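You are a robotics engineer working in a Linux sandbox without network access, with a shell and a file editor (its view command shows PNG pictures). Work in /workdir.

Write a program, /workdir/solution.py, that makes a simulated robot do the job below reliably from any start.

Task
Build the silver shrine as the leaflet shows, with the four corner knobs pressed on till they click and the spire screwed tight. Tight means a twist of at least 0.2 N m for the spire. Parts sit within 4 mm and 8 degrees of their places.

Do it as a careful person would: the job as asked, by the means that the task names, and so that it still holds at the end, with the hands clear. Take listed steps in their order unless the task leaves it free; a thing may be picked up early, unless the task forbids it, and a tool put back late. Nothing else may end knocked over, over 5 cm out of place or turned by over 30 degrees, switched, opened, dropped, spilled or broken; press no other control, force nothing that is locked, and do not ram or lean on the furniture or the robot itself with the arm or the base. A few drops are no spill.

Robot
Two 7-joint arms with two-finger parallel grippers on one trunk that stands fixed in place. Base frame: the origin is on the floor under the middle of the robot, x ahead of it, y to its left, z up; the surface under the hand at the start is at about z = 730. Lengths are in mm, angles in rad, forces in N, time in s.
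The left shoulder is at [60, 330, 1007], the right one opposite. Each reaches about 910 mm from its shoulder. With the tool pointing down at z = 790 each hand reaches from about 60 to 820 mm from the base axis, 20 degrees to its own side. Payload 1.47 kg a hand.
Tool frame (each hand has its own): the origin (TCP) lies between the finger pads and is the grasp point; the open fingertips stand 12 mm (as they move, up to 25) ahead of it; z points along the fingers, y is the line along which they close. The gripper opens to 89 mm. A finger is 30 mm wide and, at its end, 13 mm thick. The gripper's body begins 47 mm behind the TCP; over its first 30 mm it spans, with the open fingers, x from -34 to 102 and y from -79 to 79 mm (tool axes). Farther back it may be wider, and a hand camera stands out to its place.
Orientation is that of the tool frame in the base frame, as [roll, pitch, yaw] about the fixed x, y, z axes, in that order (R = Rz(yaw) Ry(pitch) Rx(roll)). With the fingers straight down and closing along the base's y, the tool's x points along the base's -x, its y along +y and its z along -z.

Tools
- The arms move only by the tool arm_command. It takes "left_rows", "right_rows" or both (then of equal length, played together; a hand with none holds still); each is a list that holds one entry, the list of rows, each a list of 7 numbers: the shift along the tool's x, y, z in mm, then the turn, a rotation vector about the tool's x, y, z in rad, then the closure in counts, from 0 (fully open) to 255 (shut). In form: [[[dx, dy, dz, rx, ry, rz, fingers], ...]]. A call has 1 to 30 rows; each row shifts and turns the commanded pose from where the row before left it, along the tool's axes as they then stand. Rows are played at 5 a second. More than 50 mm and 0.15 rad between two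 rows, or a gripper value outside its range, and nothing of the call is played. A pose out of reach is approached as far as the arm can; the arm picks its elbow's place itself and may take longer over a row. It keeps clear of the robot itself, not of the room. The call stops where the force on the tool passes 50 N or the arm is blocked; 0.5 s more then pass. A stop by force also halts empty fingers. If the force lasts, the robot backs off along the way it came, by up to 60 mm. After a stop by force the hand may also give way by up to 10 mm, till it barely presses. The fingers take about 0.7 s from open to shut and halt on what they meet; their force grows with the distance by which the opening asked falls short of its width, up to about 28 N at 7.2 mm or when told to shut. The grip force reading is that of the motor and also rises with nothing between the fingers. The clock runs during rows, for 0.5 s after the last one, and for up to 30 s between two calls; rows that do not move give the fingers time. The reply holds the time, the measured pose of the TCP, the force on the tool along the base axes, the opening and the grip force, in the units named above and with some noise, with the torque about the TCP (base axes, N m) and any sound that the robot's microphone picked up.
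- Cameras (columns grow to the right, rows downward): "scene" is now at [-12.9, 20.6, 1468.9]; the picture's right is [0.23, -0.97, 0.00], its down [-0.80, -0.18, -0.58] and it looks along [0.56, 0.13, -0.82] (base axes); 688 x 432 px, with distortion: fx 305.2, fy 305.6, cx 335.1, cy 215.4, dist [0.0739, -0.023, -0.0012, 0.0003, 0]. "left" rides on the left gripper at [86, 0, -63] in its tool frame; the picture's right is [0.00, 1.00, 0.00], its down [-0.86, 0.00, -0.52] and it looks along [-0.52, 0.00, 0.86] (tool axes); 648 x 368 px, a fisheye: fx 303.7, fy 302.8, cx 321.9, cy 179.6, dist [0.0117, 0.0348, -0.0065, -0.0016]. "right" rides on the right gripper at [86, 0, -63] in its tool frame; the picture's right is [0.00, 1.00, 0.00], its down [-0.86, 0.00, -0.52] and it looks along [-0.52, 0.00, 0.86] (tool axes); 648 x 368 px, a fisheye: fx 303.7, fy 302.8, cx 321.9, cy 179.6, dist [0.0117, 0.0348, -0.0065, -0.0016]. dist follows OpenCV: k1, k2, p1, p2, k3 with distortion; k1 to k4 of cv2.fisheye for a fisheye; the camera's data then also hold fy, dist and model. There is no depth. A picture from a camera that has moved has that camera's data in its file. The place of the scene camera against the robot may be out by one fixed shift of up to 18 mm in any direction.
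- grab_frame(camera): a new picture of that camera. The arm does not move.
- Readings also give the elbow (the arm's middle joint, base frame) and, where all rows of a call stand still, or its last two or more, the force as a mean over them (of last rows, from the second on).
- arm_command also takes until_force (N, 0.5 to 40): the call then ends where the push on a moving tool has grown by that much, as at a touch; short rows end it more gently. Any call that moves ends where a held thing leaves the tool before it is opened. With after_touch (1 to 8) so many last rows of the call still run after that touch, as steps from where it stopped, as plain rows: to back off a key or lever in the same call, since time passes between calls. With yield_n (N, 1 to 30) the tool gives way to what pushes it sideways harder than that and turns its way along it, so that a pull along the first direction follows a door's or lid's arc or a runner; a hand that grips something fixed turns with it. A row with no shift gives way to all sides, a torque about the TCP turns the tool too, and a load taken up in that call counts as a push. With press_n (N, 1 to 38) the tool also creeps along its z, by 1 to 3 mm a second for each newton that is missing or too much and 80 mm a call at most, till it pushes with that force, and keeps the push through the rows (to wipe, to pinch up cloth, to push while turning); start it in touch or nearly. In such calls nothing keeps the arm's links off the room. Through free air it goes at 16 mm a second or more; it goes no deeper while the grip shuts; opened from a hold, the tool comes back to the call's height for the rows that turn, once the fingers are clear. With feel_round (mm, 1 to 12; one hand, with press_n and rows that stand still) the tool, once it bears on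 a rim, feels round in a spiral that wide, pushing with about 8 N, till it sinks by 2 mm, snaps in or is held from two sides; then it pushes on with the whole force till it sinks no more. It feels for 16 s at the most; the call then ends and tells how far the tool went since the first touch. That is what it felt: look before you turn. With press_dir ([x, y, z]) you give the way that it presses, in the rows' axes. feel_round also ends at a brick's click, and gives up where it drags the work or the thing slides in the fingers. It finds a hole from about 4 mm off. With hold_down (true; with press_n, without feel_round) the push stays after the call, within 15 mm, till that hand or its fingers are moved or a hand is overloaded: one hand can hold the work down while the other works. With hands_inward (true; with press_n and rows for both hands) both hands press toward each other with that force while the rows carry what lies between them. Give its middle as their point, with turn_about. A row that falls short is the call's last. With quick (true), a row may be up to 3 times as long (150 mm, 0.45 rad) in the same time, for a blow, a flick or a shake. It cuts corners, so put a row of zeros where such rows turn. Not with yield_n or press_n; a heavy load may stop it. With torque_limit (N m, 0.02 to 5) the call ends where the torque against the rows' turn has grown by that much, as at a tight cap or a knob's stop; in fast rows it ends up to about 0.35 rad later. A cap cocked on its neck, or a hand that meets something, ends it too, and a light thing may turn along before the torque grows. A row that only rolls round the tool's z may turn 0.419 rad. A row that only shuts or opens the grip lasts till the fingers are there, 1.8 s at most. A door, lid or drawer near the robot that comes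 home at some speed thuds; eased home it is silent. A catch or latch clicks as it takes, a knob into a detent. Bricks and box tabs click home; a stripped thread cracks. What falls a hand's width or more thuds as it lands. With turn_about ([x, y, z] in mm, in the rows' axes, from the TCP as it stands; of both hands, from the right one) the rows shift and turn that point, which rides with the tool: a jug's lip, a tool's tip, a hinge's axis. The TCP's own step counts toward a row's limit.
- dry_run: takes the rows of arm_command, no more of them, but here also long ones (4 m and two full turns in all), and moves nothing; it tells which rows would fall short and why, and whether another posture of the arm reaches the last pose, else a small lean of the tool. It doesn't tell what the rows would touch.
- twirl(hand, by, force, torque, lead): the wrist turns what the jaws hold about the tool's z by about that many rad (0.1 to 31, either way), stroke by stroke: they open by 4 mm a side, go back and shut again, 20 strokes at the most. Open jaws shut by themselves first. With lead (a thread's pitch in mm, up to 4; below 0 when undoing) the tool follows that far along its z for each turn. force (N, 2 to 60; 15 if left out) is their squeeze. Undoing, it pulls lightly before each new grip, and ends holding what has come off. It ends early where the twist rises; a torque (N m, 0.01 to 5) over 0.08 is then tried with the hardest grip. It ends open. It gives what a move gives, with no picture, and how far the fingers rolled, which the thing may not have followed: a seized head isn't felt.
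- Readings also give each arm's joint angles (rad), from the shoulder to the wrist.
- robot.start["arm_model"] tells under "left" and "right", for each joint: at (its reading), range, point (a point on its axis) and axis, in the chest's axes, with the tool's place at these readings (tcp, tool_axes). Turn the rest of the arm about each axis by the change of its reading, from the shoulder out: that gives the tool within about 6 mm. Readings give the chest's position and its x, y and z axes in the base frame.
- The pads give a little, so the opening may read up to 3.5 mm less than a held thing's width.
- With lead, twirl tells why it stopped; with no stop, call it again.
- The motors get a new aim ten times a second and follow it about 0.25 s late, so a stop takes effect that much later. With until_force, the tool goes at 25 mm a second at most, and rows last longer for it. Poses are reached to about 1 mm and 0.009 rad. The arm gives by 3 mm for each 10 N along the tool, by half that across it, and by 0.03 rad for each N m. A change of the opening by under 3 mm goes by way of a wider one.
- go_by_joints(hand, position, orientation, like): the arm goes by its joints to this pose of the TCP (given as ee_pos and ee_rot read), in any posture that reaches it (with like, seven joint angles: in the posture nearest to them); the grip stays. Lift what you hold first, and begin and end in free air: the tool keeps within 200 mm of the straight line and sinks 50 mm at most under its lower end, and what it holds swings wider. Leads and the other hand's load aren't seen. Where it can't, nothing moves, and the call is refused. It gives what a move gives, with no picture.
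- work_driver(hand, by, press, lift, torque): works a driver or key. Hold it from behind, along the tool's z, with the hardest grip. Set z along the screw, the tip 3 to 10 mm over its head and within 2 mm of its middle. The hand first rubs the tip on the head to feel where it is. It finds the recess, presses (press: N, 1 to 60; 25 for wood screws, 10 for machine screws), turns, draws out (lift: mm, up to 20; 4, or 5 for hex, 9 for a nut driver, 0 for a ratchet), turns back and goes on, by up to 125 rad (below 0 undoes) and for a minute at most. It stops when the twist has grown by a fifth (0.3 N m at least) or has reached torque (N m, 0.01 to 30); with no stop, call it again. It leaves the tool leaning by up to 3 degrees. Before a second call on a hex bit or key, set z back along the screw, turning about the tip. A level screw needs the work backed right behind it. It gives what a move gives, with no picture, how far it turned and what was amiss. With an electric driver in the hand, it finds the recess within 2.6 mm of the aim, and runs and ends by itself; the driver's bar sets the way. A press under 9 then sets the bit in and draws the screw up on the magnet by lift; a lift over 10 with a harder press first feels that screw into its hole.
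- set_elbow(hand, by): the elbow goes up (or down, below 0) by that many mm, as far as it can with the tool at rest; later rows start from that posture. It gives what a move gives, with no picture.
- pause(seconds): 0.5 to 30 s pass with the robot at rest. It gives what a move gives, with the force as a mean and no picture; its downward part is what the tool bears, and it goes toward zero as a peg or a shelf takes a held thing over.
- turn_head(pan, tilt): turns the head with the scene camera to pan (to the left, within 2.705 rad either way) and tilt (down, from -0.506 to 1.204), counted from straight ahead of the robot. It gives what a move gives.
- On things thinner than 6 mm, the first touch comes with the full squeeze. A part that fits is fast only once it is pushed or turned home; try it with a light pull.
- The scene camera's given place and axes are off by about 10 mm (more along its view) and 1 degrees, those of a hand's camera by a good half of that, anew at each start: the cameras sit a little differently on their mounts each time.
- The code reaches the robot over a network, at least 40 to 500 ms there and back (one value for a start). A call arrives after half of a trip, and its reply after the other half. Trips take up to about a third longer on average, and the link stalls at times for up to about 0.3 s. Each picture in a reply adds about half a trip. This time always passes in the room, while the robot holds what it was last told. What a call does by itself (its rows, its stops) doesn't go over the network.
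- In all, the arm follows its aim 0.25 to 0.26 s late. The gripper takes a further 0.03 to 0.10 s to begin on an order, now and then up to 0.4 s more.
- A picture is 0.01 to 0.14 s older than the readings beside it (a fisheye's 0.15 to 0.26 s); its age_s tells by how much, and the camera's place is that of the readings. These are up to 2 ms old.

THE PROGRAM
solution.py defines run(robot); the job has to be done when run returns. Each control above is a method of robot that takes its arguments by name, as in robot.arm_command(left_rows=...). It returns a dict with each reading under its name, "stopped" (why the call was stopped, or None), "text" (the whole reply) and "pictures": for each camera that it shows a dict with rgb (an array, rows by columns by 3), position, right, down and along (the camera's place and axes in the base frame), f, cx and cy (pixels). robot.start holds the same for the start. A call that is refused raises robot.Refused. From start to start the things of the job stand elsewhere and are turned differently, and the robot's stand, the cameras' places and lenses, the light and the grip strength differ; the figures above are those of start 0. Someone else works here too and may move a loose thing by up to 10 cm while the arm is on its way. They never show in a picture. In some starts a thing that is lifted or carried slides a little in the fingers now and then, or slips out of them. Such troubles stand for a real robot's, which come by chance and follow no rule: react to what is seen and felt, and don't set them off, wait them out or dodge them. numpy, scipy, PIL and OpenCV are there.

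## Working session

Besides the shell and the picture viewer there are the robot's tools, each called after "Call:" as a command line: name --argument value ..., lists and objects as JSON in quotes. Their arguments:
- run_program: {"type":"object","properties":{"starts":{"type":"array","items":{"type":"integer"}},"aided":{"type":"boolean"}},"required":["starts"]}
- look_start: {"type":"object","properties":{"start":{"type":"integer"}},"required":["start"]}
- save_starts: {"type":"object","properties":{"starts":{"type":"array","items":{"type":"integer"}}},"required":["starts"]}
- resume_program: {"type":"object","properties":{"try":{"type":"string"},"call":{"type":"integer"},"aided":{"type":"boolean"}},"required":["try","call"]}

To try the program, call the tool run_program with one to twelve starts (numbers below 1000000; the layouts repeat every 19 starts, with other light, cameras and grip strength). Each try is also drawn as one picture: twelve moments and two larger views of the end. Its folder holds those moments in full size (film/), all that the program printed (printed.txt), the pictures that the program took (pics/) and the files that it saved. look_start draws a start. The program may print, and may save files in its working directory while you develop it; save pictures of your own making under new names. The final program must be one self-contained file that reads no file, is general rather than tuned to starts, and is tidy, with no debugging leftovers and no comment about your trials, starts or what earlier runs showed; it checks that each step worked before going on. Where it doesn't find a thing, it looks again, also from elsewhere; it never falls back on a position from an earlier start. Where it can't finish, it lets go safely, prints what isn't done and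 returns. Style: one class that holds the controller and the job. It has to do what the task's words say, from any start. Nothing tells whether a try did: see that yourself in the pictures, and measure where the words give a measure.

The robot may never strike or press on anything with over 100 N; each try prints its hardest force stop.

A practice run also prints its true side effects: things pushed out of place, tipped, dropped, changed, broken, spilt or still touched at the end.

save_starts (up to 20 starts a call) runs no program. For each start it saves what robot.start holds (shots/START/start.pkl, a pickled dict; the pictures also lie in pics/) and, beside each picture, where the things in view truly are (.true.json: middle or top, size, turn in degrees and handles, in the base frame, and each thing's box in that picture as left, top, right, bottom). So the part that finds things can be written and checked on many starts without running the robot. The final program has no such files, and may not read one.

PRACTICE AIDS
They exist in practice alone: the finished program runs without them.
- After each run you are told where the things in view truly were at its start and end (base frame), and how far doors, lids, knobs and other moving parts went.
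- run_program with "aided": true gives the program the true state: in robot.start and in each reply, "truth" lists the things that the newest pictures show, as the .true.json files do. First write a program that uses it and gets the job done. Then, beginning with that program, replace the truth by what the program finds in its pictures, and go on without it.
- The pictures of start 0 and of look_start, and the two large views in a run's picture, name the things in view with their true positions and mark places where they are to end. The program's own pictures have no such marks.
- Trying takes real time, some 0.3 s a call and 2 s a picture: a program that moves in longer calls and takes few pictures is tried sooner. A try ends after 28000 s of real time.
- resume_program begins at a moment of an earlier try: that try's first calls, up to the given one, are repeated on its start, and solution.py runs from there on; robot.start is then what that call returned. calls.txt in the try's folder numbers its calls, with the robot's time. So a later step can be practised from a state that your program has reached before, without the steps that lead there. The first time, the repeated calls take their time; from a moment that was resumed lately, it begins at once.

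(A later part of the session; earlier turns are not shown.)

```bash
cd /workdir; ls; wc -l src/*.py final.py; cat dev/fz.py; cat dev/tail.py
```

```text
__pycache__
data
dev
final.py
pics
runs
shots
solution.py
src
src_v1
start0
   543 src/a_head.py
   206 src/b_move.py
   210 src/c_see.py
   265 src/d_find.py
   204 src/e_plan.py
   314 src/f_job.py
  1676 final.py
  3418 total
"""random fallen poses: does the planner find a way?"""
from sn import *
def dense(shape):
    P=[]
    for skin in shape.skins.values():
        for p in skin:
            w=np.random.default_rng(0).random((120,1)); i=np.random.default_rng(1).integers(len(p),size=(2,120)); P+=[p,p[i[0]]*w+p[i[1]]*(1-w)]
    return np.vstack(P)-com(shape)
def com(shape):
    from scipy.spatial import ConvexHull
    L=[p for skin in shape.skins.values() for p in skin]; V=np.array([ConvexHull(p,qhull_options="QJ").volume for p in L]); return V@np.array([p.mean(0) for p in L])/V.sum()
def fall(b,part,rng,R,T=None):
    sh=part.kind; P=dense(sh); a=b.centre(part)[:2]; c=b.platform.pose[:2,3]
    while True:
        xy=a+(c-a)*rng.random()**1.5+rng.normal(size=2)*40
        if b.on_tray(np.r_[xy,745],-15): break
    M=Rotation.random(random_state=rng.integers(1e9)).as_matrix()
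    if T is not None: M,xy=T[:3,:3],apply(T,com(sh))[:2]
    def z(M,xy): Q=P@M.T; return (heights(R,np.r_[xy,0]+Q)-Q[:,2]).max()
    h=z(M,xy)
    for k in range(900):
        s=rng.choice((0.02,0.08,0.25)); M2=rot(rng.normal(size=3)*s)@M; xy2=xy+rng.normal(size=2)*s*8; h2=z(M2,xy2)
        if h2<h-0.15*norm(xy2-xy): M,xy,h=M2,xy2,h2
    T=pose((*xy,h),M)@pose(-com(sh))
    if sh.reversible and tilt(T)>QUARTER: M=M@rot((np.pi,0,0))
    top=T[:3,2] if sh.stands else T[:3,1]*np.sign(T[2,1])
    if top[2]>0.99 and (sh.stands or sh.turns==2):
        M=rot(np.cross(top,UP))@M; T=pose((*xy,0),M)@pose(-com(sh)); T=shifted(T,(z(M,xy))*UP)
    if not sh.turns: T=pose(T[:3,3],bearing(T[:,2]))@pose(turn=(0,tilt(T),0))
    return T
def world(n,name):
    b=Kin(pickle.load(open(f'/workdir/data/world{n}.pkl','rb')))
    for nm,base,P in STEPS:
        B=b.named(base)[0]
        for k,(t,p) in enumerate(zip(b.named(nm),P)):
            if nm==name and k==len(P)//2: return b,t,B,P[k:]
            t.pose,t.state,t.place=B.pose@p,'mounted',p
def trial(name,seed):
    rng=np.random.default_rng(seed); n=seed%19; b,part,base,P=world(n,name)
    part.pose=fall(b,part,rng,b.relief(part)); part.state='loose'; T0=part.pose; return b,part,base,P
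if __name__=='__main__':
  for name in sys.argv[3:]:
    out=[]; t0=time.time()
    for seed in range(int(sys.argv[1]),int(sys.argv[2])):
        b,part,base,P=trial(name,seed); d='%d:z%d,t%d'%(seed,b.centre(part)[2]-745,np.degrees(tilt(part.pose))); r=''
        for k in range(5):
            p=ShrineBuilder.plan(b,[part],base,P)
            if p is None:
                q=b.plan_drag(part)
                if q is None: r+='NONE'; break
                r+='g'; part.pose=shifted(part.pose,q.shift); part.pose=fall(b,part,rng,b.relief(part),part.pose); continue
            if p.base is not b.tray: r+='H' if p.meeting is not None else 'D'; break
            r+='s'; part.pose=b.tray.pose@p.target
        out.append((d,r))
    bad=[d+'='+r for d,r in out if r[-1] not in 'HD']
    print(name,'%.0fs'%(time.time()-t0),' '.join(r for d,r in out),'| bad:',' '.join(bad),flush=True)


# ======== development harness ========
import pickle, time, traceback
np.set_printoptions(linewidth=200,suppress=True,precision=1)
TN={'arch':'red arch','seat':'lotus seat','cushion':'velvet cushion','vase':'little vase','dome':'shrine dome','platform':'shrine platform'}
def f2(x): return '['+' '.join('%.2f'%v for v in x)+']'
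def short(T): return '%s t%d'%(np.round(T[:3,3]).astype(int),np.degrees(tilt(T)))
class Dev(ShrineBuilder):
    n=0; pics=0; t0=time.time(); c0=time.process_time(); DROP={}
    def log(s,*a):
        with open('log.txt','a') as f: print('%d %.0fs'%(s.n,s.state['t']),*a,file=f)
    @classmethod
    def restore(c,robot,path):
        d=pickle.load(open(path,'rb')); s=c(robot); T=d.pop('things'); d.pop('arms'); d.pop('chest'); vars(s).update(d)
        s.things=[Record(**t) for t in T]
        for t in s.things:
            t.kind=KINDS[t.name]; t.carrier=None if t.carrier is None else s.things[t.carrier]
            if getattr(t,'place',None) is not None: t.place=[p for n,_,P in STEPS if n==t.name for p in P if np.allclose(p,t.place)][0]
        s.tray=s.named('tray')[0]; s.platform=s.named('platform')[0]; s.explore=lambda:None; return s
    def command(s,tool,**k):
        s.n+=1
        try: r=super().command(tool,**k)
        except s.robot.Refused as e: s.log('REFUSED',tool,str(e)[:150]); raise
        st=s.state
        if s.sounds and s.sounds!=getattr(s,'_snd',None): s.log('HEARD',s.sounds[-1])
        s._snd=list(s.sounds)
        if r and 'as much as was asked' not in r: s.log('STOP',tool,r[:140])
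        if tool=='twirl' or k.get('feel_round'): s.log(tool,st['text'].split('head pan')[1][22:].replace('\n','; ')[:300])
        return r
    def photograph(s,hand):
        g=s.robot.grab_frame; keep={}
        class R:
            Refused=s.robot.Refused
            def __getattr__(_,n): return getattr(real,n)
            def grab_frame(_,**k): keep.update(g(**k)); return keep
        real=s.robot; s.robot=R()
        try: v=super().photograph(hand)
        finally: s.robot=real
        s.n+=1; s.pics+=1; v.id=s.pics
        if 'truth' in keep: s.state['truth']=keep['truth']
        P=dict(keep['pictures'][hand])
        pickle.dump((P,s.offsets,{k:x for k,x in s.state.items() if k not in('pictures','arm_model')},s.mounts,[(t.name,t.pose,t.state,getattr(t,'hold',None)) for t in s.things]),open(f'p{s.pics:03d}_{hand}_.pkl','wb'))
        return v
    def snapshot(s,tag):
        pickle.dump({k:v for k,v in vars(s).items() if k not in('robot','state','things','held','tray','platform','last','postures','explore')}|{'things':[{k:(v if k not in('kind','carrier','place') else None if k=='kind' or v is None else [i for i,u in enumerate(s.things) if u is v][0] if k=='carrier' else v) for k,v in vars(t).items()} for t in s.things]},open(f'snap_{s.n}_{tag}.pkl','wb'))
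    def true(s,p,T=None):
        L=[t for t in s.state.get('truth',[]) if t['name']==TN.get(p.name,p.name) or p.name in t['name']]
        if not L: return ''
        c=apply(p.pose if T is None else T,p.kind.middle); t=min(L,key=lambda t:norm(c-t['centre']))
        return 'TRUE %s t%s'%(c-t['centre'],t['tilt']) if norm(c-t['centre'])<25 else 'TRUE? %s'%[(t['centre'],t['tilt']) for t in L if len(L)<3]
    def fit_with_mounts(s,*a):
        f=super().fit_with_mounts(*a); s.log('mounts %.2f min %.2f n %d'%(f.score,np.nanmin(f.scores),len(f.scores)),f.pose[:3,3],f.offsets['left']); return f
    def find_lost(s,views):
        lost=[t for t in s.things if t.state=='lost']; super().find_lost(views)
        s.log('found p%d'%s.pics,' '.join('%s %s;'%(t.name,short(t.pose)) if t.state!='lost' else t.name+' MISSING;' for t in lost))
    def refine(s,*a,**k): s.last=super().refine(*a,**k); return s.last
    def settle(s,*a,**k): s.last=super().settle(*a,**k); return s.last
    def identify(s,*a,**k): s.last=super().identify(*a,**k); return s.last
    def spots(s,shape,views,mask,known):
        P=super().spots(shape,views,mask,known)
        if mask=='changed': s.log('changed p%d'%s.pics,len(views),np.round(P[:4]).tolist())
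        return P
    def examine(s,p,a):
        super().examine(p,a); s.log('examine p%d'%s.pics,p.name,p.state,'%.2f'%s.last.score,short(p.pose),'moved',s.centre(p)-a,s.true(p))
    def advance(s,name,*a):
        s.snapshot(name)
        try: super().advance(name,*a)
        except RuntimeError as e: s.log('TROUBLE',e); raise
    def seek(s,part,turn):
        super().seek(part,turn)
        if part.state=='lost' and s.SKIP: s.log('  lost',s.true(part) if part.pose is not None else ''); raise LookupError('not found')
    UNTIL=None; SKIP=False
    def mount(s,name,*a):
        try: super().mount(name,*a)
        except (RuntimeError,LookupError) as e:
            if not s.SKIP or name in('pillar','canopy') or type(e) not in(RuntimeError,LookupError): raise
            s.log('SKIP',name,e); s.fails=0
            for t in s.named(name,'lost'): t.state='held'
        if name==s.UNTIL: raise LookupError('until')
    def plan(s,parts,*a,**k):
        p=super().plan(parts,*a,**k)
        if not p:
            s.fails=getattr(s,'fails',0)+1
            if s.fails>1: raise LookupError('no plan')
        if p: s.log('PLAN',p.part.name,p.take.hand,'cost %.1f lean %.2f spare %d'%(p.cost,p.take.grip.lean,p.take.spare),short(p.part.pose),'->','STATION' if p.base is s.tray else p.place[:2,3],'HANDOVER' if p.meeting is not None else '','cpu %.0f real %.0f'%(time.process_time()-s.c0,time.time()-s.t0))
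        return p
    def inspect(s,plan):
        a=plan.part.pose; r=super().inspect(plan); p=plan.part
        s.log('  inspect p%d'%s.pics,r,'%.2f'%s.last.score,f2(s.last.scores),'moved',(p.pose-a)[:3,3],'t%.0f'%np.degrees(tilt(p.pose)),s.true(p)); return r
    def close_on(s,part,move,tool):
        r=super().close_on(part,move,tool)
        if not r or abs(s.closed-move.grip.width)>1.2: s.log('  close',r,s.closed,'of',move.grip.width,s.true(part))
        return r
    def jaws(s,hand,opening):
        super().jaws(hand,opening)
        if opening==0: s.closed=s.width(hand)
    def hand_over(s,plan):
        s.log('  handover',s.true(plan.part,s.tcp(plan.take.hand)@plan.part.hold)); super().hand_over(plan); s.log('  handed',s.width(plan.put.hand))
    def glance(s,hand):
        a=s.deck().pose; r=super().glance(hand); s.log('  glance p%d'%s.pics,r,'%.2f'%s.last.score,(s.last.pose-a)[:3,3],'yaw %.1f'%np.degrees(rotvec(inv(a)@s.last.pose)[2])); return r
    def track_shrine(s,views):
        a=s.deck().pose; r=super().track_shrine(views); b=s.deck().pose; f=s.refine(s.deck().kind,b,views,LEVEL,(1.2,),s.relief(s.deck()))
        s.log('  track p%d'%s.pics,r is not None,'%.2f'%f.score,f2(f.scores),(b-a)[:2,3],'yaw %.1f'%np.degrees(rotvec(inv(a)@b)[2]),s.true(s.deck())); return r
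    def sink(s,hand,goal,feel):
        part=s.held[hand]; t=s.true(part,s.tcp(hand)@part.hold); n=s.n
        r=super().sink(hand,goal,feel); s.log('  sink',bool(r),(s.tcp(hand)-goal)[:3,3],'calls',s.n-n,'w',s.width(hand),'held',t); return r
    def put(s,plan):
        name,hand=plan.part.name,plan.put.hand
        if s.DROP.get(name):
            s.DROP[name]-=1; rng=np.random.default_rng(int(1000*s.state['t'])); now=s.tcp(hand)
            goal=shifted(plan.base.pose@plan.target@inv(plan.part.hold),(plan.part.kind.entry+25)*UP); out,back,_=s.route(hand,goal)
            mid=shifted(back,rng.uniform(0,1)*(out-back)[:3,3]); s.line(hand,out)
            if s.posture(hand,mid) is not None: s.follow(hand,mid)
            s.opening[hand]=plan.put.grip.width+6; v=rng.normal(size=2)*6; s.play(hand,[s.row(hand,(*v,0,0,0,0))]*3); s.jaws(hand,0); s.log('INJECTED DROP',name,short(s.tcp(hand)@plan.part.hold))
        super().put(plan)
def go(d):
    try: d.run()
    except LookupError as e: d.log(repr(e) if type(e) is LookupError else traceback.format_exc())
    except Exception: d.log(traceback.format_exc()); print(traceback.format_exc()[-700:])
    d.log('END cpu %.0f real %.0f'%(time.process_time()-d.c0,time.time()-d.t0))
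def run(robot): go(Dev(robot))
```

```bash
cd /workdir; cat src/a_head.py src/b_move.py
```

```text
"""Builds the silver shrine of the leaflet with both arms and their hand cameras.

Lengths are in mm and angles in rad. A pose is a 4 x 4 matrix. A thing's own
frame has its origin in the middle of the face that it stands on, z upward.
"""
import functools
import itertools
from types import SimpleNamespace as Record

import cv2
import numpy as np
from numpy.linalg import inv, norm
from scipy.optimize import linear_sum_assignment
from scipy.spatial.transform import Rotation

UP = np.array([0.0, 0.0, 1.0])
SIDE = {"left": 1, "right": -1}
OTHER = {"left": "right", "right": "left"}
TABLE_Z = 730.0
MAT_Z = 745.0
PLATFORM_HEIGHT = 36.0
TRAY_HALF = np.array([370, 185])
MAP_CORNER = np.array([50, -800])
MAP_SHAPE = (1000, 1650)
CAMERA = np.array([86.0, 0.0, -63.0])
GAZE = np.array([-0.5165, 0.0, 0.8563])
OVERHEAD = 0.54  # the pitch at which a hand's camera looks straight down
OPEN = 88.8
FINGER = ((9, 8, 0), (15, 42, 8), (24, 52, 42))  # thickness, from and to how far behind the tip
QUARTER = np.pi / 2
LEANS = (0, 0.2, -0.2, 0.4, -0.4, 0.65, -0.65, 0.9, -0.9, 1.15, -1.15, 1.36, -1.36, QUARTER, -QUARTER)
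MARGINS = ((12, 0), (7, 0.3), (4, 0.8), (2, 1.6), (0, 4))  # room around the hand, and its cost
LEVEL = (3, 3, 0.05, 0.001, 0.001, 0.04)  # how far a thing that stands level may shift and turn in a fit
# Tool poses over the platform: turn, pitch, height, shift ahead and aside.
CALIBRATION_POSES = ((2.4, 0, 210, 0, 0), (1.6, 0, 210, 90, 60), (0.8, 0.5, 210, -60, -60), (0, 0, 210, 90, -60),
                     (-0.8, 0.4, 210, 0, 60), (-1.6, 0, 210, 0, 0), (-2.4, 0, 210, 90, 0), (-2.4, 0, 125, 0, 0),
                     (-0.8, 0, 125, 20, 0), (0.8, 0, 125, 0, 0), (2.4, 0, 125, 20, 0))
TINTS = {"silver": (1, 0.98, 0.94), "gold": (1, 0.75, 0.26), "red": (1, 0.22, 0.27),
         "wood": (1, 0.8, 0.56), "blue": (0.5, 0.62, 1)}


# ---------------------------------------------------------------- geometry

def rot(vector):
    return cv2.Rodrigues(np.asarray(vector, float))[0]


def rotvec(matrix):
    return cv2.Rodrigues(np.array(matrix[:3, :3]))[0][:, 0]


def pose(position=(0, 0, 0), turn=0.0):
    """Pose from a position and a yaw angle, a rotation vector or a rotation matrix."""
    result = np.eye(4)
    turn = turn * UP if np.ndim(turn) == 0 else np.asarray(turn)
    result[:3, :3] = rot(turn) if turn.ndim == 1 else turn
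    result[:3, 3] = position
    return result


def twist(x):
    return pose(x[:3], x[3:6])


def apply(frame, points):
    return np.asarray(points, float) @ frame[:3, :3].T + frame[:3, 3]


def shifted(frame, vector):
    return pose(frame[:3, 3] + vector, frame[:3, :3])


def unit(vector):
    return vector / (norm(vector, axis=-1, keepdims=True) + 1e-12)


def bearing(vector):
    return np.arctan2(vector[1], vector[0])


def tilt(frame):
    return np.arccos(np.clip(frame[2, 2], -1, 1))


def near(first, second, distance, angle):
    return norm((first - second)[:3, 3]) < distance and norm(rotvec(inv(first) @ second)) < angle


def levelled(frame, z):
    return pose((*frame[:2, 3], z), bearing(frame[:, 0]))


def downward(position, heading, pitch=0.0):
    """Tool pose with the fingers down, the camera toward heading, pitched about the jaws' line."""
    return pose(position, rot(heading * UP) @ np.diag([1.0, -1, -1]) @ rot([0, pitch, 0]))


def fingertip(width):
    """How far the fingertips stand ahead of the TCP at this opening."""
    return np.sqrt(54.3 ** 2 - ((width - 18) / 2) ** 2) - 29.1


def around(count, first=0.0):
    return first + np.arange(count) * 2 * np.pi / count


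def ramp(x, low, high):
    return np.clip((x - low) / (high - low), 0, 1)


# ------------------------------------------------------------------ shapes

def rectangle(x, y, dx, dy, z=0.0):
    return np.array([(x + a * dx / 2, y + b * dy / 2, z)
                     for a, b in ((-1, -1), (1, -1), (1, 1), (-1, 1))])


def ring(x, y, radius, z=0.0, corners=20):
    angles = around(corners)
    return np.c_[x + radius * np.cos(angles), y + radius * np.sin(angles), np.full(corners, z)]


def box(x, y, dx, dy, low, high):
    return np.vstack([rectangle(x, y, dx, dy, low), rectangle(x, y, dx, dy, high)])


def turned(*profile):
    """Convex pieces of a round body, from (radius, height) pairs."""
    return [np.vstack([ring(0, 0, *a), ring(0, 0, *b)]) for a, b in zip(profile, profile[1:])]


def cut_out(*profile):
    """Convex pieces of an upright plate, from (half width, height) pairs."""
    return [np.vstack([rectangle(0, 0, 2 * a[0], 4, a[1]), rectangle(0, 0, 2 * b[0], 4, b[1])])
            for a, b in zip(profile, profile[1:]) if b[1] > a[1]]


def rims(*polygons):
    """Points and tangents along the rims of holes."""
    samples = []
    for polygon in polygons:
        for a, b in zip(polygon, np.roll(polygon, -1, 0)):
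            count = max(1, int(norm(b - a) / 2.5))
            samples += [np.r_[a + (b - a) * (i + 0.5) / count, unit(b - a)] for i in range(count)]
    return np.array(samples)


def shell(low, high, step):
    """Points on the faces of a box."""
    axes = [np.linspace(a, b, int(np.ceil((b - a) / step)) + 1) for a, b in zip(low, high)]
    points = np.stack(np.meshgrid(*axes), -1).reshape(-1, 3)
    return points[(np.isclose(points, low) | np.isclose(points, high)).any(1)]


def finger_pieces(width):
    """The fingers and their links, in the tool frame."""
    tip = fingertip(width)
    return [box(0, side * (width + thick) / 2, 30, thick, tip - back, tip - front)
            for side in (-1, 1) for thick, back, front in FINGER]


def hand_boxes(narrow, wide):
    """Boxes (two corners, a sampling step) that the hand fills while its opening goes from narrow to wide."""
    tip = fingertip(narrow)
    boxes = [((-34, -56, -77), (34, 56, -47), 6), ((-60, -60, -128), (40, 60, -77), 6),
             ((34, -25, -128), (106, 25, -47), 6), ((-55, -55, -260), (55, 55, -128), 12),
             ((-15, -wide / 2 - 34, -47), (15, wide / 2 + 34, min(tip - 52, -30)), 5)]
    for side, (thick, back, front) in itertools.product((-1, 1), FINGER):
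        inner, outer = sorted((side * narrow / 2, side * (wide / 2 + thick)))
        boxes.append(((-15, inner, tip - back), (15, outer, tip - front), 3))
    return boxes


@functools.lru_cache(64)
def hand_points(narrow, wide):
    return np.vstack([shell(*b) for b in hand_boxes(narrow, wide)])


def in_hand(points, width, margin):
    """Whether any of these points, in a hand's tool frame, is within a margin of that hand."""
    return any(((points > np.array(low) - margin) & (points < np.array(high) + margin)).all(1).any()
               for low, high, _ in hand_boxes(width, min(width + 10, OPEN)))


def grip(width, height, lean, depth, headings, aside=0, cost=0.0, use="pass"):
    """A way to grip a part on its axis at a height, the fingertips reaching depth beyond it.

    Its use is to "mount" the part, to "stand" it elsewhere or to "pass" it to the other hand.
    """
    local = downward(height * UP, 0, lean) @ pose((aside, 0, depth - fingertip(width)))
    return Record(width=width, height=height, lean=lean, cost=cost, use=use, headings=headings,
                  tools=np.array([pose(turn=heading) @ local for heading in headings]))


def grips(width, height, lowest, headings, leans=LEANS, cost=0.0, use="mount"):
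    """The grips at a height of a part that keep the fingers above its height lowest."""
    room, found = height - lowest, []
    for lean, depth in itertools.product(leans, sorted({room, 10, 7.5, 5, 2.5})):
        most = (room - depth * np.cos(lean)) / abs(np.sin(lean)) if lean else 27 * (depth <= room)
        insets = {min(most, inset) for inset in ((15, 21, 26, 9, 4) if not lean or abs(lean) > 0.8 else (15, 9))}
        for inset in sorted(i for i in insets if i >= 3 and depth <= max(room, width / 2)):
            weakness = 1.5 * max(0, 1 - depth / max(room, 7.5 * abs(np.sin(lean)))) + abs(15 - inset) / 12
            found.append(grip(width, height, lean, depth, headings, np.copysign(1, lean) * (15 - inset),
                              cost + weakness, use))
    return found


def plate_grips(height, lowest, tab, ends=None):
    """The grips of a plate: by its faces at the top or at the tab, across the tab, and across its ends.

    ends holds the plate's width and the height at which it has it.
    """
    found = grips(4, height, lowest, around(2)) + [grip(4, -4, lean, 9, around(2)) for lean in (np.pi, 2.6, -2.6, 2.1, -2.1)]
    spans = [((tab, -16.5), side * QUARTER, 0) for side in (-1, 1)]
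    spans += itertools.product([ends] if ends else [], around(16, -np.pi), (-10, 0, 10))
    return found + [grip(*span, lean, depth, around(2, QUARTER), aside, 5 / depth + abs(aside) / 20)
                    for span, lean, aside in spans for depth in (9, 5, 1.3)]


def approach(tool):
    """The steepest direction in which open fingers can leave a part."""
    return unit(UP - tool[2, 1] * tool[:3, 1])


def slant(tools):
    """A cost for how far tool poses are from pointing down."""
    angle = np.arccos(np.clip(-tools[..., 2, 2], -1, 1))
    return np.where(angle < 1.8, 3 * angle + angle ** 2, np.inf)


def mismatch(shape, turn):
    """A cost for mounting a part turned by this much about its axis."""
    return np.where(np.cos(turn * shape.turns) < 0.999, np.inf, 0.4 * (shape.turns == 2) * (np.cos(turn) < 0))


def kind(skins, turns=0, holds=(), entry=0.0, holes=None, unseen=(), solid=None, reversible=False):
    """Describes a kind of thing.

    skins: its convex pieces by material; turns: how many turns about z look
    alike (0 if round); holds: its grips; entry: how far it sinks from first
    touch to its seat; holes: rims that show in pictures; unseen: pieces that
    only count as obstacles; solid: pieces that stand for the whole thing as
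    an obstacle; reversible: whether it is the same upside down.
    """
    pieces = solid or [p for skin in skins.values() for p in skin] + list(unseen)
    corners = np.vstack(pieces)
    low, high = corners.min(0), corners.max(0)
    points = np.vstack([shell(p.min(0), p.max(0), 12) for p in pieces]) if turns else corners[::2]
    return Record(skins=skins, turns=turns, grips=holds, entry=entry, holes=holes, pieces=pieces, points=points,
                  middle=(low + high) / 2, size=high - low, material=next(iter(skins)), stands=low[2] == 0,
                  reversible=reversible)


def attitudes(shape):
    """Turns that cover the ways in which a loose part may lie."""
    count = int(np.clip(0.4 * shape.size.max(), 16, 48))
    if shape.turns == 2 and not shape.stands:
        return [pose(turn=yaw) @ pose(turn=(lean, 0, 0)) @ pose(turn=(0, spin, 0))
                for lean, yaws in zip(np.linspace(0, QUARTER, 6), (np.arange(12) * np.pi / 12,
                                                                  *map(around, (20, 18, 14, 8, 1))))
                for yaw in yaws for spin in around(count)]
    leanings = [(lean, 0) for lean in np.linspace(0, np.pi, 21 if shape.turns else 9)]
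    if shape.turns == 2:
        leanings = list(itertools.product((0, 0.25), around(count) / 2))
    return [pose(turn=yaw) @ pose(turn=(lean, 0, 0)) @ pose(turn=spin) for lean, spin in leanings
            for yaw in around(max(1, int(count * np.sin(lean))))]


BALL = unit(shell((-1, -1, -1), (1, 1, 1), 0.5))
CORNERS = [(-75, 52), (75, 52), (-75, -52), (75, -52)]
LEAFLET_LEAN = pose(turn=(-0.5, 0, 0))
KINDS = {
    "trunk": kind({"none": [box(60, 330, 150, 150, 0, 1060), box(60, -330, 150, 150, 0, 1060),
                            box(0, 0, 110, 180, 0, 1500)]}),
    "tray": kind(
        {"blue": [rectangle(0, 0, 728, 358)],
         "wood": [box(45, 130, 80, 26, 0, 20), box(-215, 80, 40, 40, 0, 16), box(-53, 105, 28, 86, 0, 14),
                  box(237.5, 120, 205, 32, 0, 20), box(240, 20, 200, 24, 0, 20),
                  box(240, -60, 200, 24, 0, 19)]},
        turns=1, unseen=[box(0, 0, 740, 370, -15, 0), box(-605, 0, 400, 900, -15, 17),
                         box(-645, 0, 400, 900, -15, 80)]),
    "leaflet": kind(
        {"silver": [apply(LEAFLET_LEAN, box(0, 0, 424, 0, 0, 320))]}, turns=1,
        solid=[apply(LEAFLET_LEAN, box(0, 0, 424, 4, z, z + 8)) for z in range(0, 320, 8)]),
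    "platform": kind(
        {"silver": [box(0, 0, 190, 150, -24, 0)]}, turns=1,
        holes=rims(rectangle(0, 0, 190, 150), *[rectangle(x, y, 13.4, 13.4) for x, y in CORNERS],
                   rectangle(-75, 0, 7.4, 33.2), rectangle(75, 0, 7.4, 33.2), rectangle(0, 52, 53.2, 7.4),
                   ring(0, 8, 7.6), ring(-36, -42, 5.9), ring(36, -42, 5.9)),
        unseen=[box(0, -86, 70, 22, -36, -12)]),
    "arch": kind(
        {"red": cut_out((48, 3), (48, 42), (45, 58), (34, 73), (15, 84)),
         "silver": cut_out((25, -15), (25, 0), (52, 0), (52, 42), (49, 48), (49.5, 56), (47, 61), (40.5, 66),
                           (39, 72), (35, 77), (26, 81), (21, 86), (16, 88), (0, 90))},
        turns=2, entry=15, holds=plate_grips(62, 50, 50)),
    "seat": kind(
        {"gold": turned((6, -12), (6, 0), (26.5, 0), (26.5, 3), (23.5, 12.5), (26.2, 17), (28, 26))},
        entry=12, holes=rims(ring(0, 0, 23.3, 26)),
        holds=grips(56, 14, 2, around(24)) + [grip(53, 1.5, lean, 9, around(24)) for lean in (np.pi, 2.6, -2.6)]),
    "cushion": kind(
        {"red": turned((19.7, 0), (22.5, 3), (22.5, 14.5), (19.7, 18))}, reversible=True,
        entry=6, holds=grips(45, 13.5, 8.5, around(24)) + grips(45, 11, 1.5, around(24), use="stand")),
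    "vase": kind(
        {"silver": turned((4, -10), (4, 0), (8.5, 0), (9, 3), (11, 11), (10, 19), (6, 23), (9.5, 31))},
        entry=10, holds=grips(21, 11, 3, around(24)) + grips(20.5, 17, 2, around(24), LEANS[5:], 0.5)
        + [grip(width, z, -QUARTER, 7, around(24), 12) for width, z in ((18, 1.5), (20.5, 7.5))]),
    "railing": kind(
        {"silver": cut_out((15, -14), (15, 0), (39, 0), (39, 26), (35, 29))},
        turns=2, entry=14, holds=plate_grips(18, 8, 30, (78, 13))),
    "pillar": kind(
        {"silver": [box(0, 0, 10, 10, -15, 0), box(0, 0, 19, 19, 0, 13), box(0, 0, 19, 19, 97, 105)]
         + turned((8, 13), (10, 20), (10, 26), (7, 33), (7, 88), (9, 97)),
         "gold": turned((2.75, 105), (2.75, 125))},
        turns=4, entry=15,
        holds=grips(19, 101, 88, around(4), LEANS[:7])
        + [grip(14, 62, lean, depth, around(4), use="mount") for lean, depth in ((QUARTER, 7), (1.36, 5), (-1.36, 5))]
        + [grip(width, z, lean, depth, around(24), cost=abs(z - 55) / 30 + (depth < 7))
           for width, z in ((19, -2), (20, 23), (14, 48), (14, 60), (14, 73), (19, 110))
           for lean, depth in ((-QUARTER, 7), (QUARTER, 7), (-1.1, 7), (-2.05, 7), (-1.1, 1), (2.05, 1))]),
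    "canopy": kind(
        {"silver": [box(0, 0, 180, 134, 0, 12)], "gold": turned((3, 36), (3, 86))},
        turns=2, entry=20, holds=grips(48, 28, 19, around(24), LEANS[:7]),
        holes=rims(rectangle(0, 0, 180, 134, 12), *[ring(x, y, 4, 12, 12) for x, y in CORNERS],
< truncated lines 324-438 >
    return samples[outside, :6]


def crossings(view, seen, samples):
    """The pixels of an outline's samples, and its tangents and outward normals there."""
    pixels = project(view.lens, apply(seen, samples[:, :3]))
    tangent = unit(project(view.lens, apply(seen, samples[:, :3] + 0.1 * samples[:, 3:])) - pixels)
    return pixels, tangent, tangent[:, ::-1] * (1, -1)


def find_edges(view, seen, samples, material, spread):
    """Looks across each sample for the picture's edge.

    Returns the samples' pixels and normals, and each edge's offset, strength and visibility.
    """
    pixels, tangent, normal = crossings(view, seen, samples)
    steps = 0.5 * np.arange(-int(5 * spread) - 5, int(5 * spread) + 6)
    at = pixels[:, None] + normal[:, None] * steps[:, None]
    colour = sum(sample(view.rgb, at + k * tangent[:, None]) for k in (-1, 0, 1)) / 3
    change = colour[:, 4:-2] - colour[:, 2:-4] + 0.3 * (colour[:, 5:-1] - colour[:, 1:-5])
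    gate = 0.3
    if material:
        tint = unit(np.array(TINTS[material]))
        change = change - 0.7 * (change @ tint)[..., None] * tint
        mask = sample(view.masks[material], at)
        if material == "gold":
            mask = np.maximum(mask, sample(view.masks["glare"], at))
        gate = 0.12 + np.clip(mask[:, :-6] - mask[:, 6:], 0, 1)
    change, steps = norm(change, axis=-1), steps[3:-3]
    strength = gate * change / (change + 0.15 * colour.mean((1, 2))[:, None] + 0.016)
    strength[:, 1:-1] *= (change[:, 1:-1] >= change[:, :-2]) & (change[:, 1:-1] > change[:, 2:])
    strength[:, [0, -1]] = 0
    best = np.clip((strength * np.exp(-0.5 * (steps / spread) ** 2)).argmax(1), 1, len(steps) - 2)
    each = np.arange(len(best))
    before, peak, after = (change[each, best + k] for k in (-1, 0, 1))
    offset = steps[best] + 0.25 * np.clip((before - after) / np.minimum(before - 2 * peak + after, -1e-9), -1, 1)
    return pixels, normal, offset, strength[each, best], sample(view.masks["clear"], at).min(1) > 0.9


def edge_maps(view, material):
    """For each of 16 outward directions, how near each pixel is to an edge of the material."""
    if material in view.edges:
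        return view.edges[material]
    colour = cv2.GaussianBlur(view.rgb.astype(np.float32) / 255, (0, 0), 0.9)
    mask = np.maximum(view.masks[material], view.masks["glare"] * (material == "gold"))
    grid = np.stack(np.indices(mask.shape)[::-1], -1)
    tint = unit(np.float32(TINTS[material]))
    slopes = [cv2.Sobel(colour, -1, dx, 1 - dx) / 5 for dx in (1, 0)]
    slopes = [slope - 0.7 * (slope @ tint)[..., None] * tint for slope in slopes]
    maps = []
    for normal in np.float32(ring(0, 0, 1, corners=16)[:, :2]):
        change = norm(slopes[0] * normal[0] + slopes[1] * normal[1], axis=-1)
        inside, outside = sample(mask, grid - 2 * normal), sample(mask, grid + 2 * normal)
        gate = 0.3 * inside + 0.7 * np.maximum(inside - outside, 0)
        strength = gate * change / (change + 0.15 * colour.mean(-1) + 0.016)
        maps.append(cv2.blur(cv2.dilate(strength, np.ones((3, 3))), (3, 3)))
    view.edges[material] = np.uint8(250 * np.array(maps))
    return view.edges[material]


def changes(view, earlier):
    """A mask of what differs from an earlier view that was taken from almost the same pose."""
    grid = np.stack(np.indices(view.rgb.shape[:2])[::-1], -1)
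    flat = (grid - view.lens[2:4]) / view.lens[:2]
    angle = norm(flat, axis=-1, keepdims=True)
    points = 280 * np.concatenate([unit(flat) * np.sin(angle), np.cos(angle)], -1)
    grid = grid + project(view.lens, apply(inv(earlier.given) @ view.given, points)) - project(view.lens, points)
    old, new = (np.log(cv2.GaussianBlur(image, (0, 0), 1) + 0.08)
                for image in (sample(earlier.rgb, grid), view.rgb / np.float32(255)))
    change = ramp(norm(new - old - np.median(new - old, (0, 1)), axis=-1), 0.18, 0.4)
    change = np.uint8(255 * change * sample(earlier.masks["clear"], grid))
    return cv2.morphologyEx(change, cv2.MORPH_OPEN, np.ones((4, 4)))


def cell_of(points):
    cells = np.clip(np.rint(points[..., :2] - MAP_CORNER).astype(int), 0, np.array(MAP_SHAPE) - 1)
    return cells[..., 0], cells[..., 1]


def heights(relief, points):
    """The relief's height under each point."""
    return relief[cell_of(points)]


def resting(relief, spots, points):
    """The spots, raised or lowered till a body with these points about each rests on the relief."""
    return np.c_[spots[:, :2], (heights(relief, spots[:, None] + points) - points[:, 2]).max(1)]


def above(relief, points):
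    return (points[:, 2] > heights(relief, points)).all()


def in_sight(relief, points, eye):
    """Which points the relief leaves in sight of the eye."""
    rays = points[:, None] + unit(eye - points)[:, None] * np.arange(3, 180, 3.0)[:, None]
    return (rays[..., 2] > heights(relief, rays) - 1.5).all(1)


def widened(relief, margin):
    square = round(0.45 * margin)
    return cv2.dilate(cv2.dilate(relief, np.ones((2 * square + 1,) * 2)),
                      cv2.getStructuringElement(cv2.MORPH_CROSS, (3, 3)), iterations=margin - square)


class ShrineBuilder:
    """Moves the arms, keeps a model of the table from the hand cameras and builds the shrine."""

    def __init__(self, robot):
        self.robot = robot
        self.state = dict(robot.start)
        self.arms = robot.start["arm_model"]
        self.chest = pose(robot.start["chest position"], np.array(robot.start["chest axes"]).T)
        self.opening = {hand: OPEN for hand in SIDE}
        self.mounts = {hand: np.eye(4) for hand in SIDE}
        self.offsets = {hand: np.zeros(3) for hand in SIDE}
        self.held = {hand: None for hand in SIDE}
        self.parked = {hand: False for hand in SIDE}
        self.calibrated = False
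        self.things = []
        self.sounds = []
        self.postures = {}
        self.snags = []
        self.recent = []
        self.blanks = []

    # ------------------------------------------------------------------ arms

    def command(self, tool, **arguments):
        """Calls one of the robot's tools; returns why it stopped, if it did."""
        reply = getattr(self.robot, tool)(**arguments)
        self.state.update(reply)
        if reply.get("heard"):
            self.sounds.append(str(reply["heard"]))
        return reply["stopped"]

    def heard(self, sound):
        return any(sound in entry for entry in self.sounds)

    def tcp(self, hand):
        return pose(self.state[hand + "_ee_pos"] + self.offsets[hand],
                    Rotation.from_euler("xyz", self.state[hand + "_ee_rot"]).as_matrix())

    def joints(self, hand):
        return np.array(self.state[hand + "_joint angles"])

    def width(self, hand):
        return self.state[hand + "_width"]

    def shoulder(self, hand):
        return apply(self.chest, self.arms[hand]["point"][0])

    def nearest(self, point):
        return min(SIDE, key=lambda hand: norm(point - self.shoulder(hand)))

    def outward(self, hand, point):
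        """The heading from the shoulder toward a point."""
        return bearing(point - self.shoulder(hand))

    def forward(self, hand, angles):
        """The tool's pose, and a point on and the axis of each joint, at these angles."""
        arm = self.arms[hand]
        turn, shift, points, axes = self.chest[:3, :3], self.chest[:3, 3], [], []
        for point, axis, angle in zip(np.array(arm["point"]), unit(np.array(arm["axis"])), angles - arm["at"]):
            points.append(turn @ point + shift)
            axes.append(turn @ axis)
            turn = turn @ rot(axis * angle)
            shift = points[-1] - turn @ point
        return pose(turn @ arm["tcp"] + shift, turn @ np.array(arm["tool_axes"]).T), np.array(points), np.array(axes)

    def posture(self, hand, goal):
        """Joint angles, with the elbow up, that reach a tool pose; None if there are none."""
        wrist = apply(goal, (0, 0, -250))
        if norm(wrist - self.shoulder(hand)) > 740:
            return None
        low, high = np.array(self.arms[hand]["range"]).T
        outward = self.outward(hand, wrist)
        roll = (outward - bearing(goal[:, 1]) + np.pi / 2) % (2 * np.pi) - np.pi
        angles = np.array([-SIDE[hand] * outward, 0, 0, 1.9, 0, 1.2, -SIDE[hand] * np.clip(roll, -2.7, 2.7)])
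        upright = np.array([0, 0, 0.02, 0, 0, 0, 0])
        for _ in range(30):
            tool, points, axes = self.forward(hand, angles)
            error = np.concatenate([(goal - tool)[:3, 3] / 200, rotvec(goal[:3, :3] @ tool[:3, :3].T)])
            excess = angles - np.clip(angles, low + 0.3, high - 0.3)
            system = np.vstack([np.cross(axes, tool[:3, 3] - points).T / 200, axes.T,
                                np.diag(upright), 0.1 * np.diag(excess != 0), 0.02 * np.eye(7)])
            wanted = np.concatenate([error, -upright * angles, -0.1 * excess, np.zeros(7)])
            step = np.linalg.solve(system.T @ system, system.T @ wanted)
            angles = angles + step * min(1, 0.4 / (abs(step).max() + 1e-12))
            if abs(step).max() < 3e-3:
                break
        inside = (angles > low + 0.12).all() and (angles < high - 0.12).all() and angles[3] > 0.45
        return angles if inside and norm(error) < 0.008 else None

    def arm_points(self, hand, angles):
        """Points around the wrist and the forearm."""
        points = self.forward(hand, angles)[1]
        middles = np.array([points[4], points[6], (points[3] + points[4]) / 2, points[3]])
        return (middles[:, None] + 65 * BALL).reshape(-1, 3)

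    def row(self, hand, motion=(0, 0, 0, 0, 0, 0)):
        return [*map(float, motion), float(np.clip((OPEN - self.opening[hand]) / 0.349, 0, 255))]

    def play(self, hand, rows, **options):
        self.parked[hand] = False
        for first in range(0, len(rows), 30):
            stopped = self.command("arm_command", **{hand + "_rows": [rows[first:first + 30]]}, **options)
            if stopped:
                return stopped
        return None

    def line(self, hand, goal, step=35, **options):
        """Moves the tool straight to a pose; returns why it stopped short, if it did."""
        now = self.tcp(hand)
        shift, turn = (goal - now)[:3, 3], rotvec(inv(now) @ goal)
        count = int(np.ceil(max(1, norm(shift) / step, norm(turn) / 0.14)))
        return self.play(hand, [self.row(hand, np.r_[shift @ now[:3, :3] @ rot(turn * i / count), turn] / count)
                                for i in range(count)], **options)

    def trim(self, hand, goal, tolerance=0.5):
        """Takes out what a move has left between the tool and its goal; False if much of it stays."""
        for _ in range(4):
            if near(self.tcp(hand), goal, tolerance, 0.008) or self.line(hand, goal, until_force=8):
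                break
        return near(self.tcp(hand), goal, 3, 0.05)

    def jaws(self, hand, opening):
        self.opening[hand] = min(opening, OPEN)
        self.play(hand, [self.row(hand)])
        self.command("pause", seconds=0.5)

    def holds(self, hand):
        return self.width(hand) > 2

    def body(self, hand):
        """Points on the hand and on what it holds, in the tool frame."""
        part = self.held[hand]
        points = hand_points(self.width(hand) if part else 18, min(self.width(hand), OPEN))[::3]
        return np.vstack([points, apply(part.hold, part.kind.points)]) if part else points

    def raised(self, hand, frame, level):
        """The pose at that height above a frame, drawn toward the shoulder as far as reach needs."""
        inward = unit((self.shoulder(hand) - frame[:3, 3]) * (1, 1, 0))
        for pull in range(0, 180, 20):
            higher = shifted(frame, pull * inward + (level - frame[2, 3]) * UP)
            angles = self.posture(hand, higher)
            if angles is not None:
                return higher, angles
        return None, None

    def route(self, hand, goal):
        """The lowest way to a goal that goes up, across by the joints and down; None if none is clear."""
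        now, body, relief = self.tcp(hand), self.body(hand), self.relief()
        wide, close = np.maximum(widened(relief, 20) + 22, MAT_Z + 48), widened(relief, 1)
        for level in max(now[2, 3], goal[2, 3]) + np.arange(0, 330, 30):
            out, first = (now, self.joints(hand)) if level < now[2, 3] + 1 else self.raised(hand, now, level)
            back, last = self.raised(hand, goal, level)
            if out is None or back is None:
                continue
            across = [first + share * (last - first) for share in np.linspace(0, 1, 25)]
            slanted = [shifted(a, share * (b - a)[:3, 3]) for a, b in ((now, out), (goal, back))
                       for share in np.linspace(0.1, 1, 10) if norm((b - a)[:2, 3]) > 1]
            if (all(above(wide, apply(self.forward(hand, angles)[0], body)) for angles in across)
                    and all(above(relief, self.arm_points(hand, angles)) for angles in across)
                    and all(above(close, apply(frame, body)) for frame in slanted)):
                return out, back, last
        return None

    def travel(self, hand, goal):
        """Takes the hand from free air to a pose in free air, clear of all known things."""
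        for detour in (None, self.middle_pose(hand), self.rest_pose(hand)):
            if detour is not None:
                self.follow(hand, detour)
            if self.follow(hand, goal):
                return
        self.snags.append((hand, goal))
        raise RuntimeError(f"the {hand} hand finds no way")

    def follow(self, hand, goal):
        way = self.route(hand, goal)
        if way is None:
            return False
        out, back, angles = way
        stopped = norm((out - self.tcp(hand))[:3, 3]) > 2 and self.line(hand, out)
        if not stopped:
            self.parked[hand] = False
            try:
                stopped = self.command("go_by_joints", hand=hand, like=angles.tolist(),
                                       position=(back[:3, 3] - self.offsets[hand]).tolist(),
                                       orientation=Rotation.from_matrix(back[:3, :3]).as_euler("xyz").tolist())
            except self.robot.Refused:
                return False
        if not stopped and norm((goal - back)[:3, 3]) > 2:
            stopped = self.line(hand, goal, step=20)
        if stopped:
            raise RuntimeError(f"the {hand} hand was stopped on its way: {stopped}")
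        if self.held[hand] and not self.holds(hand):
            raise RuntimeError(f"the {self.held[hand].name} slipped out")
        return True

    def rest_pose(self, hand):
        return downward((330, SIDE[hand] * 500, 1100), -SIDE[hand] * np.pi / 2)

    def middle_pose(self, hand):
        return downward((430, SIDE[hand] * 250, 1140), 0)

    def park(self, hand):
        if not self.parked[hand]:
            self.travel(hand, self.rest_pose(hand))
            self.parked[hand] = True
```

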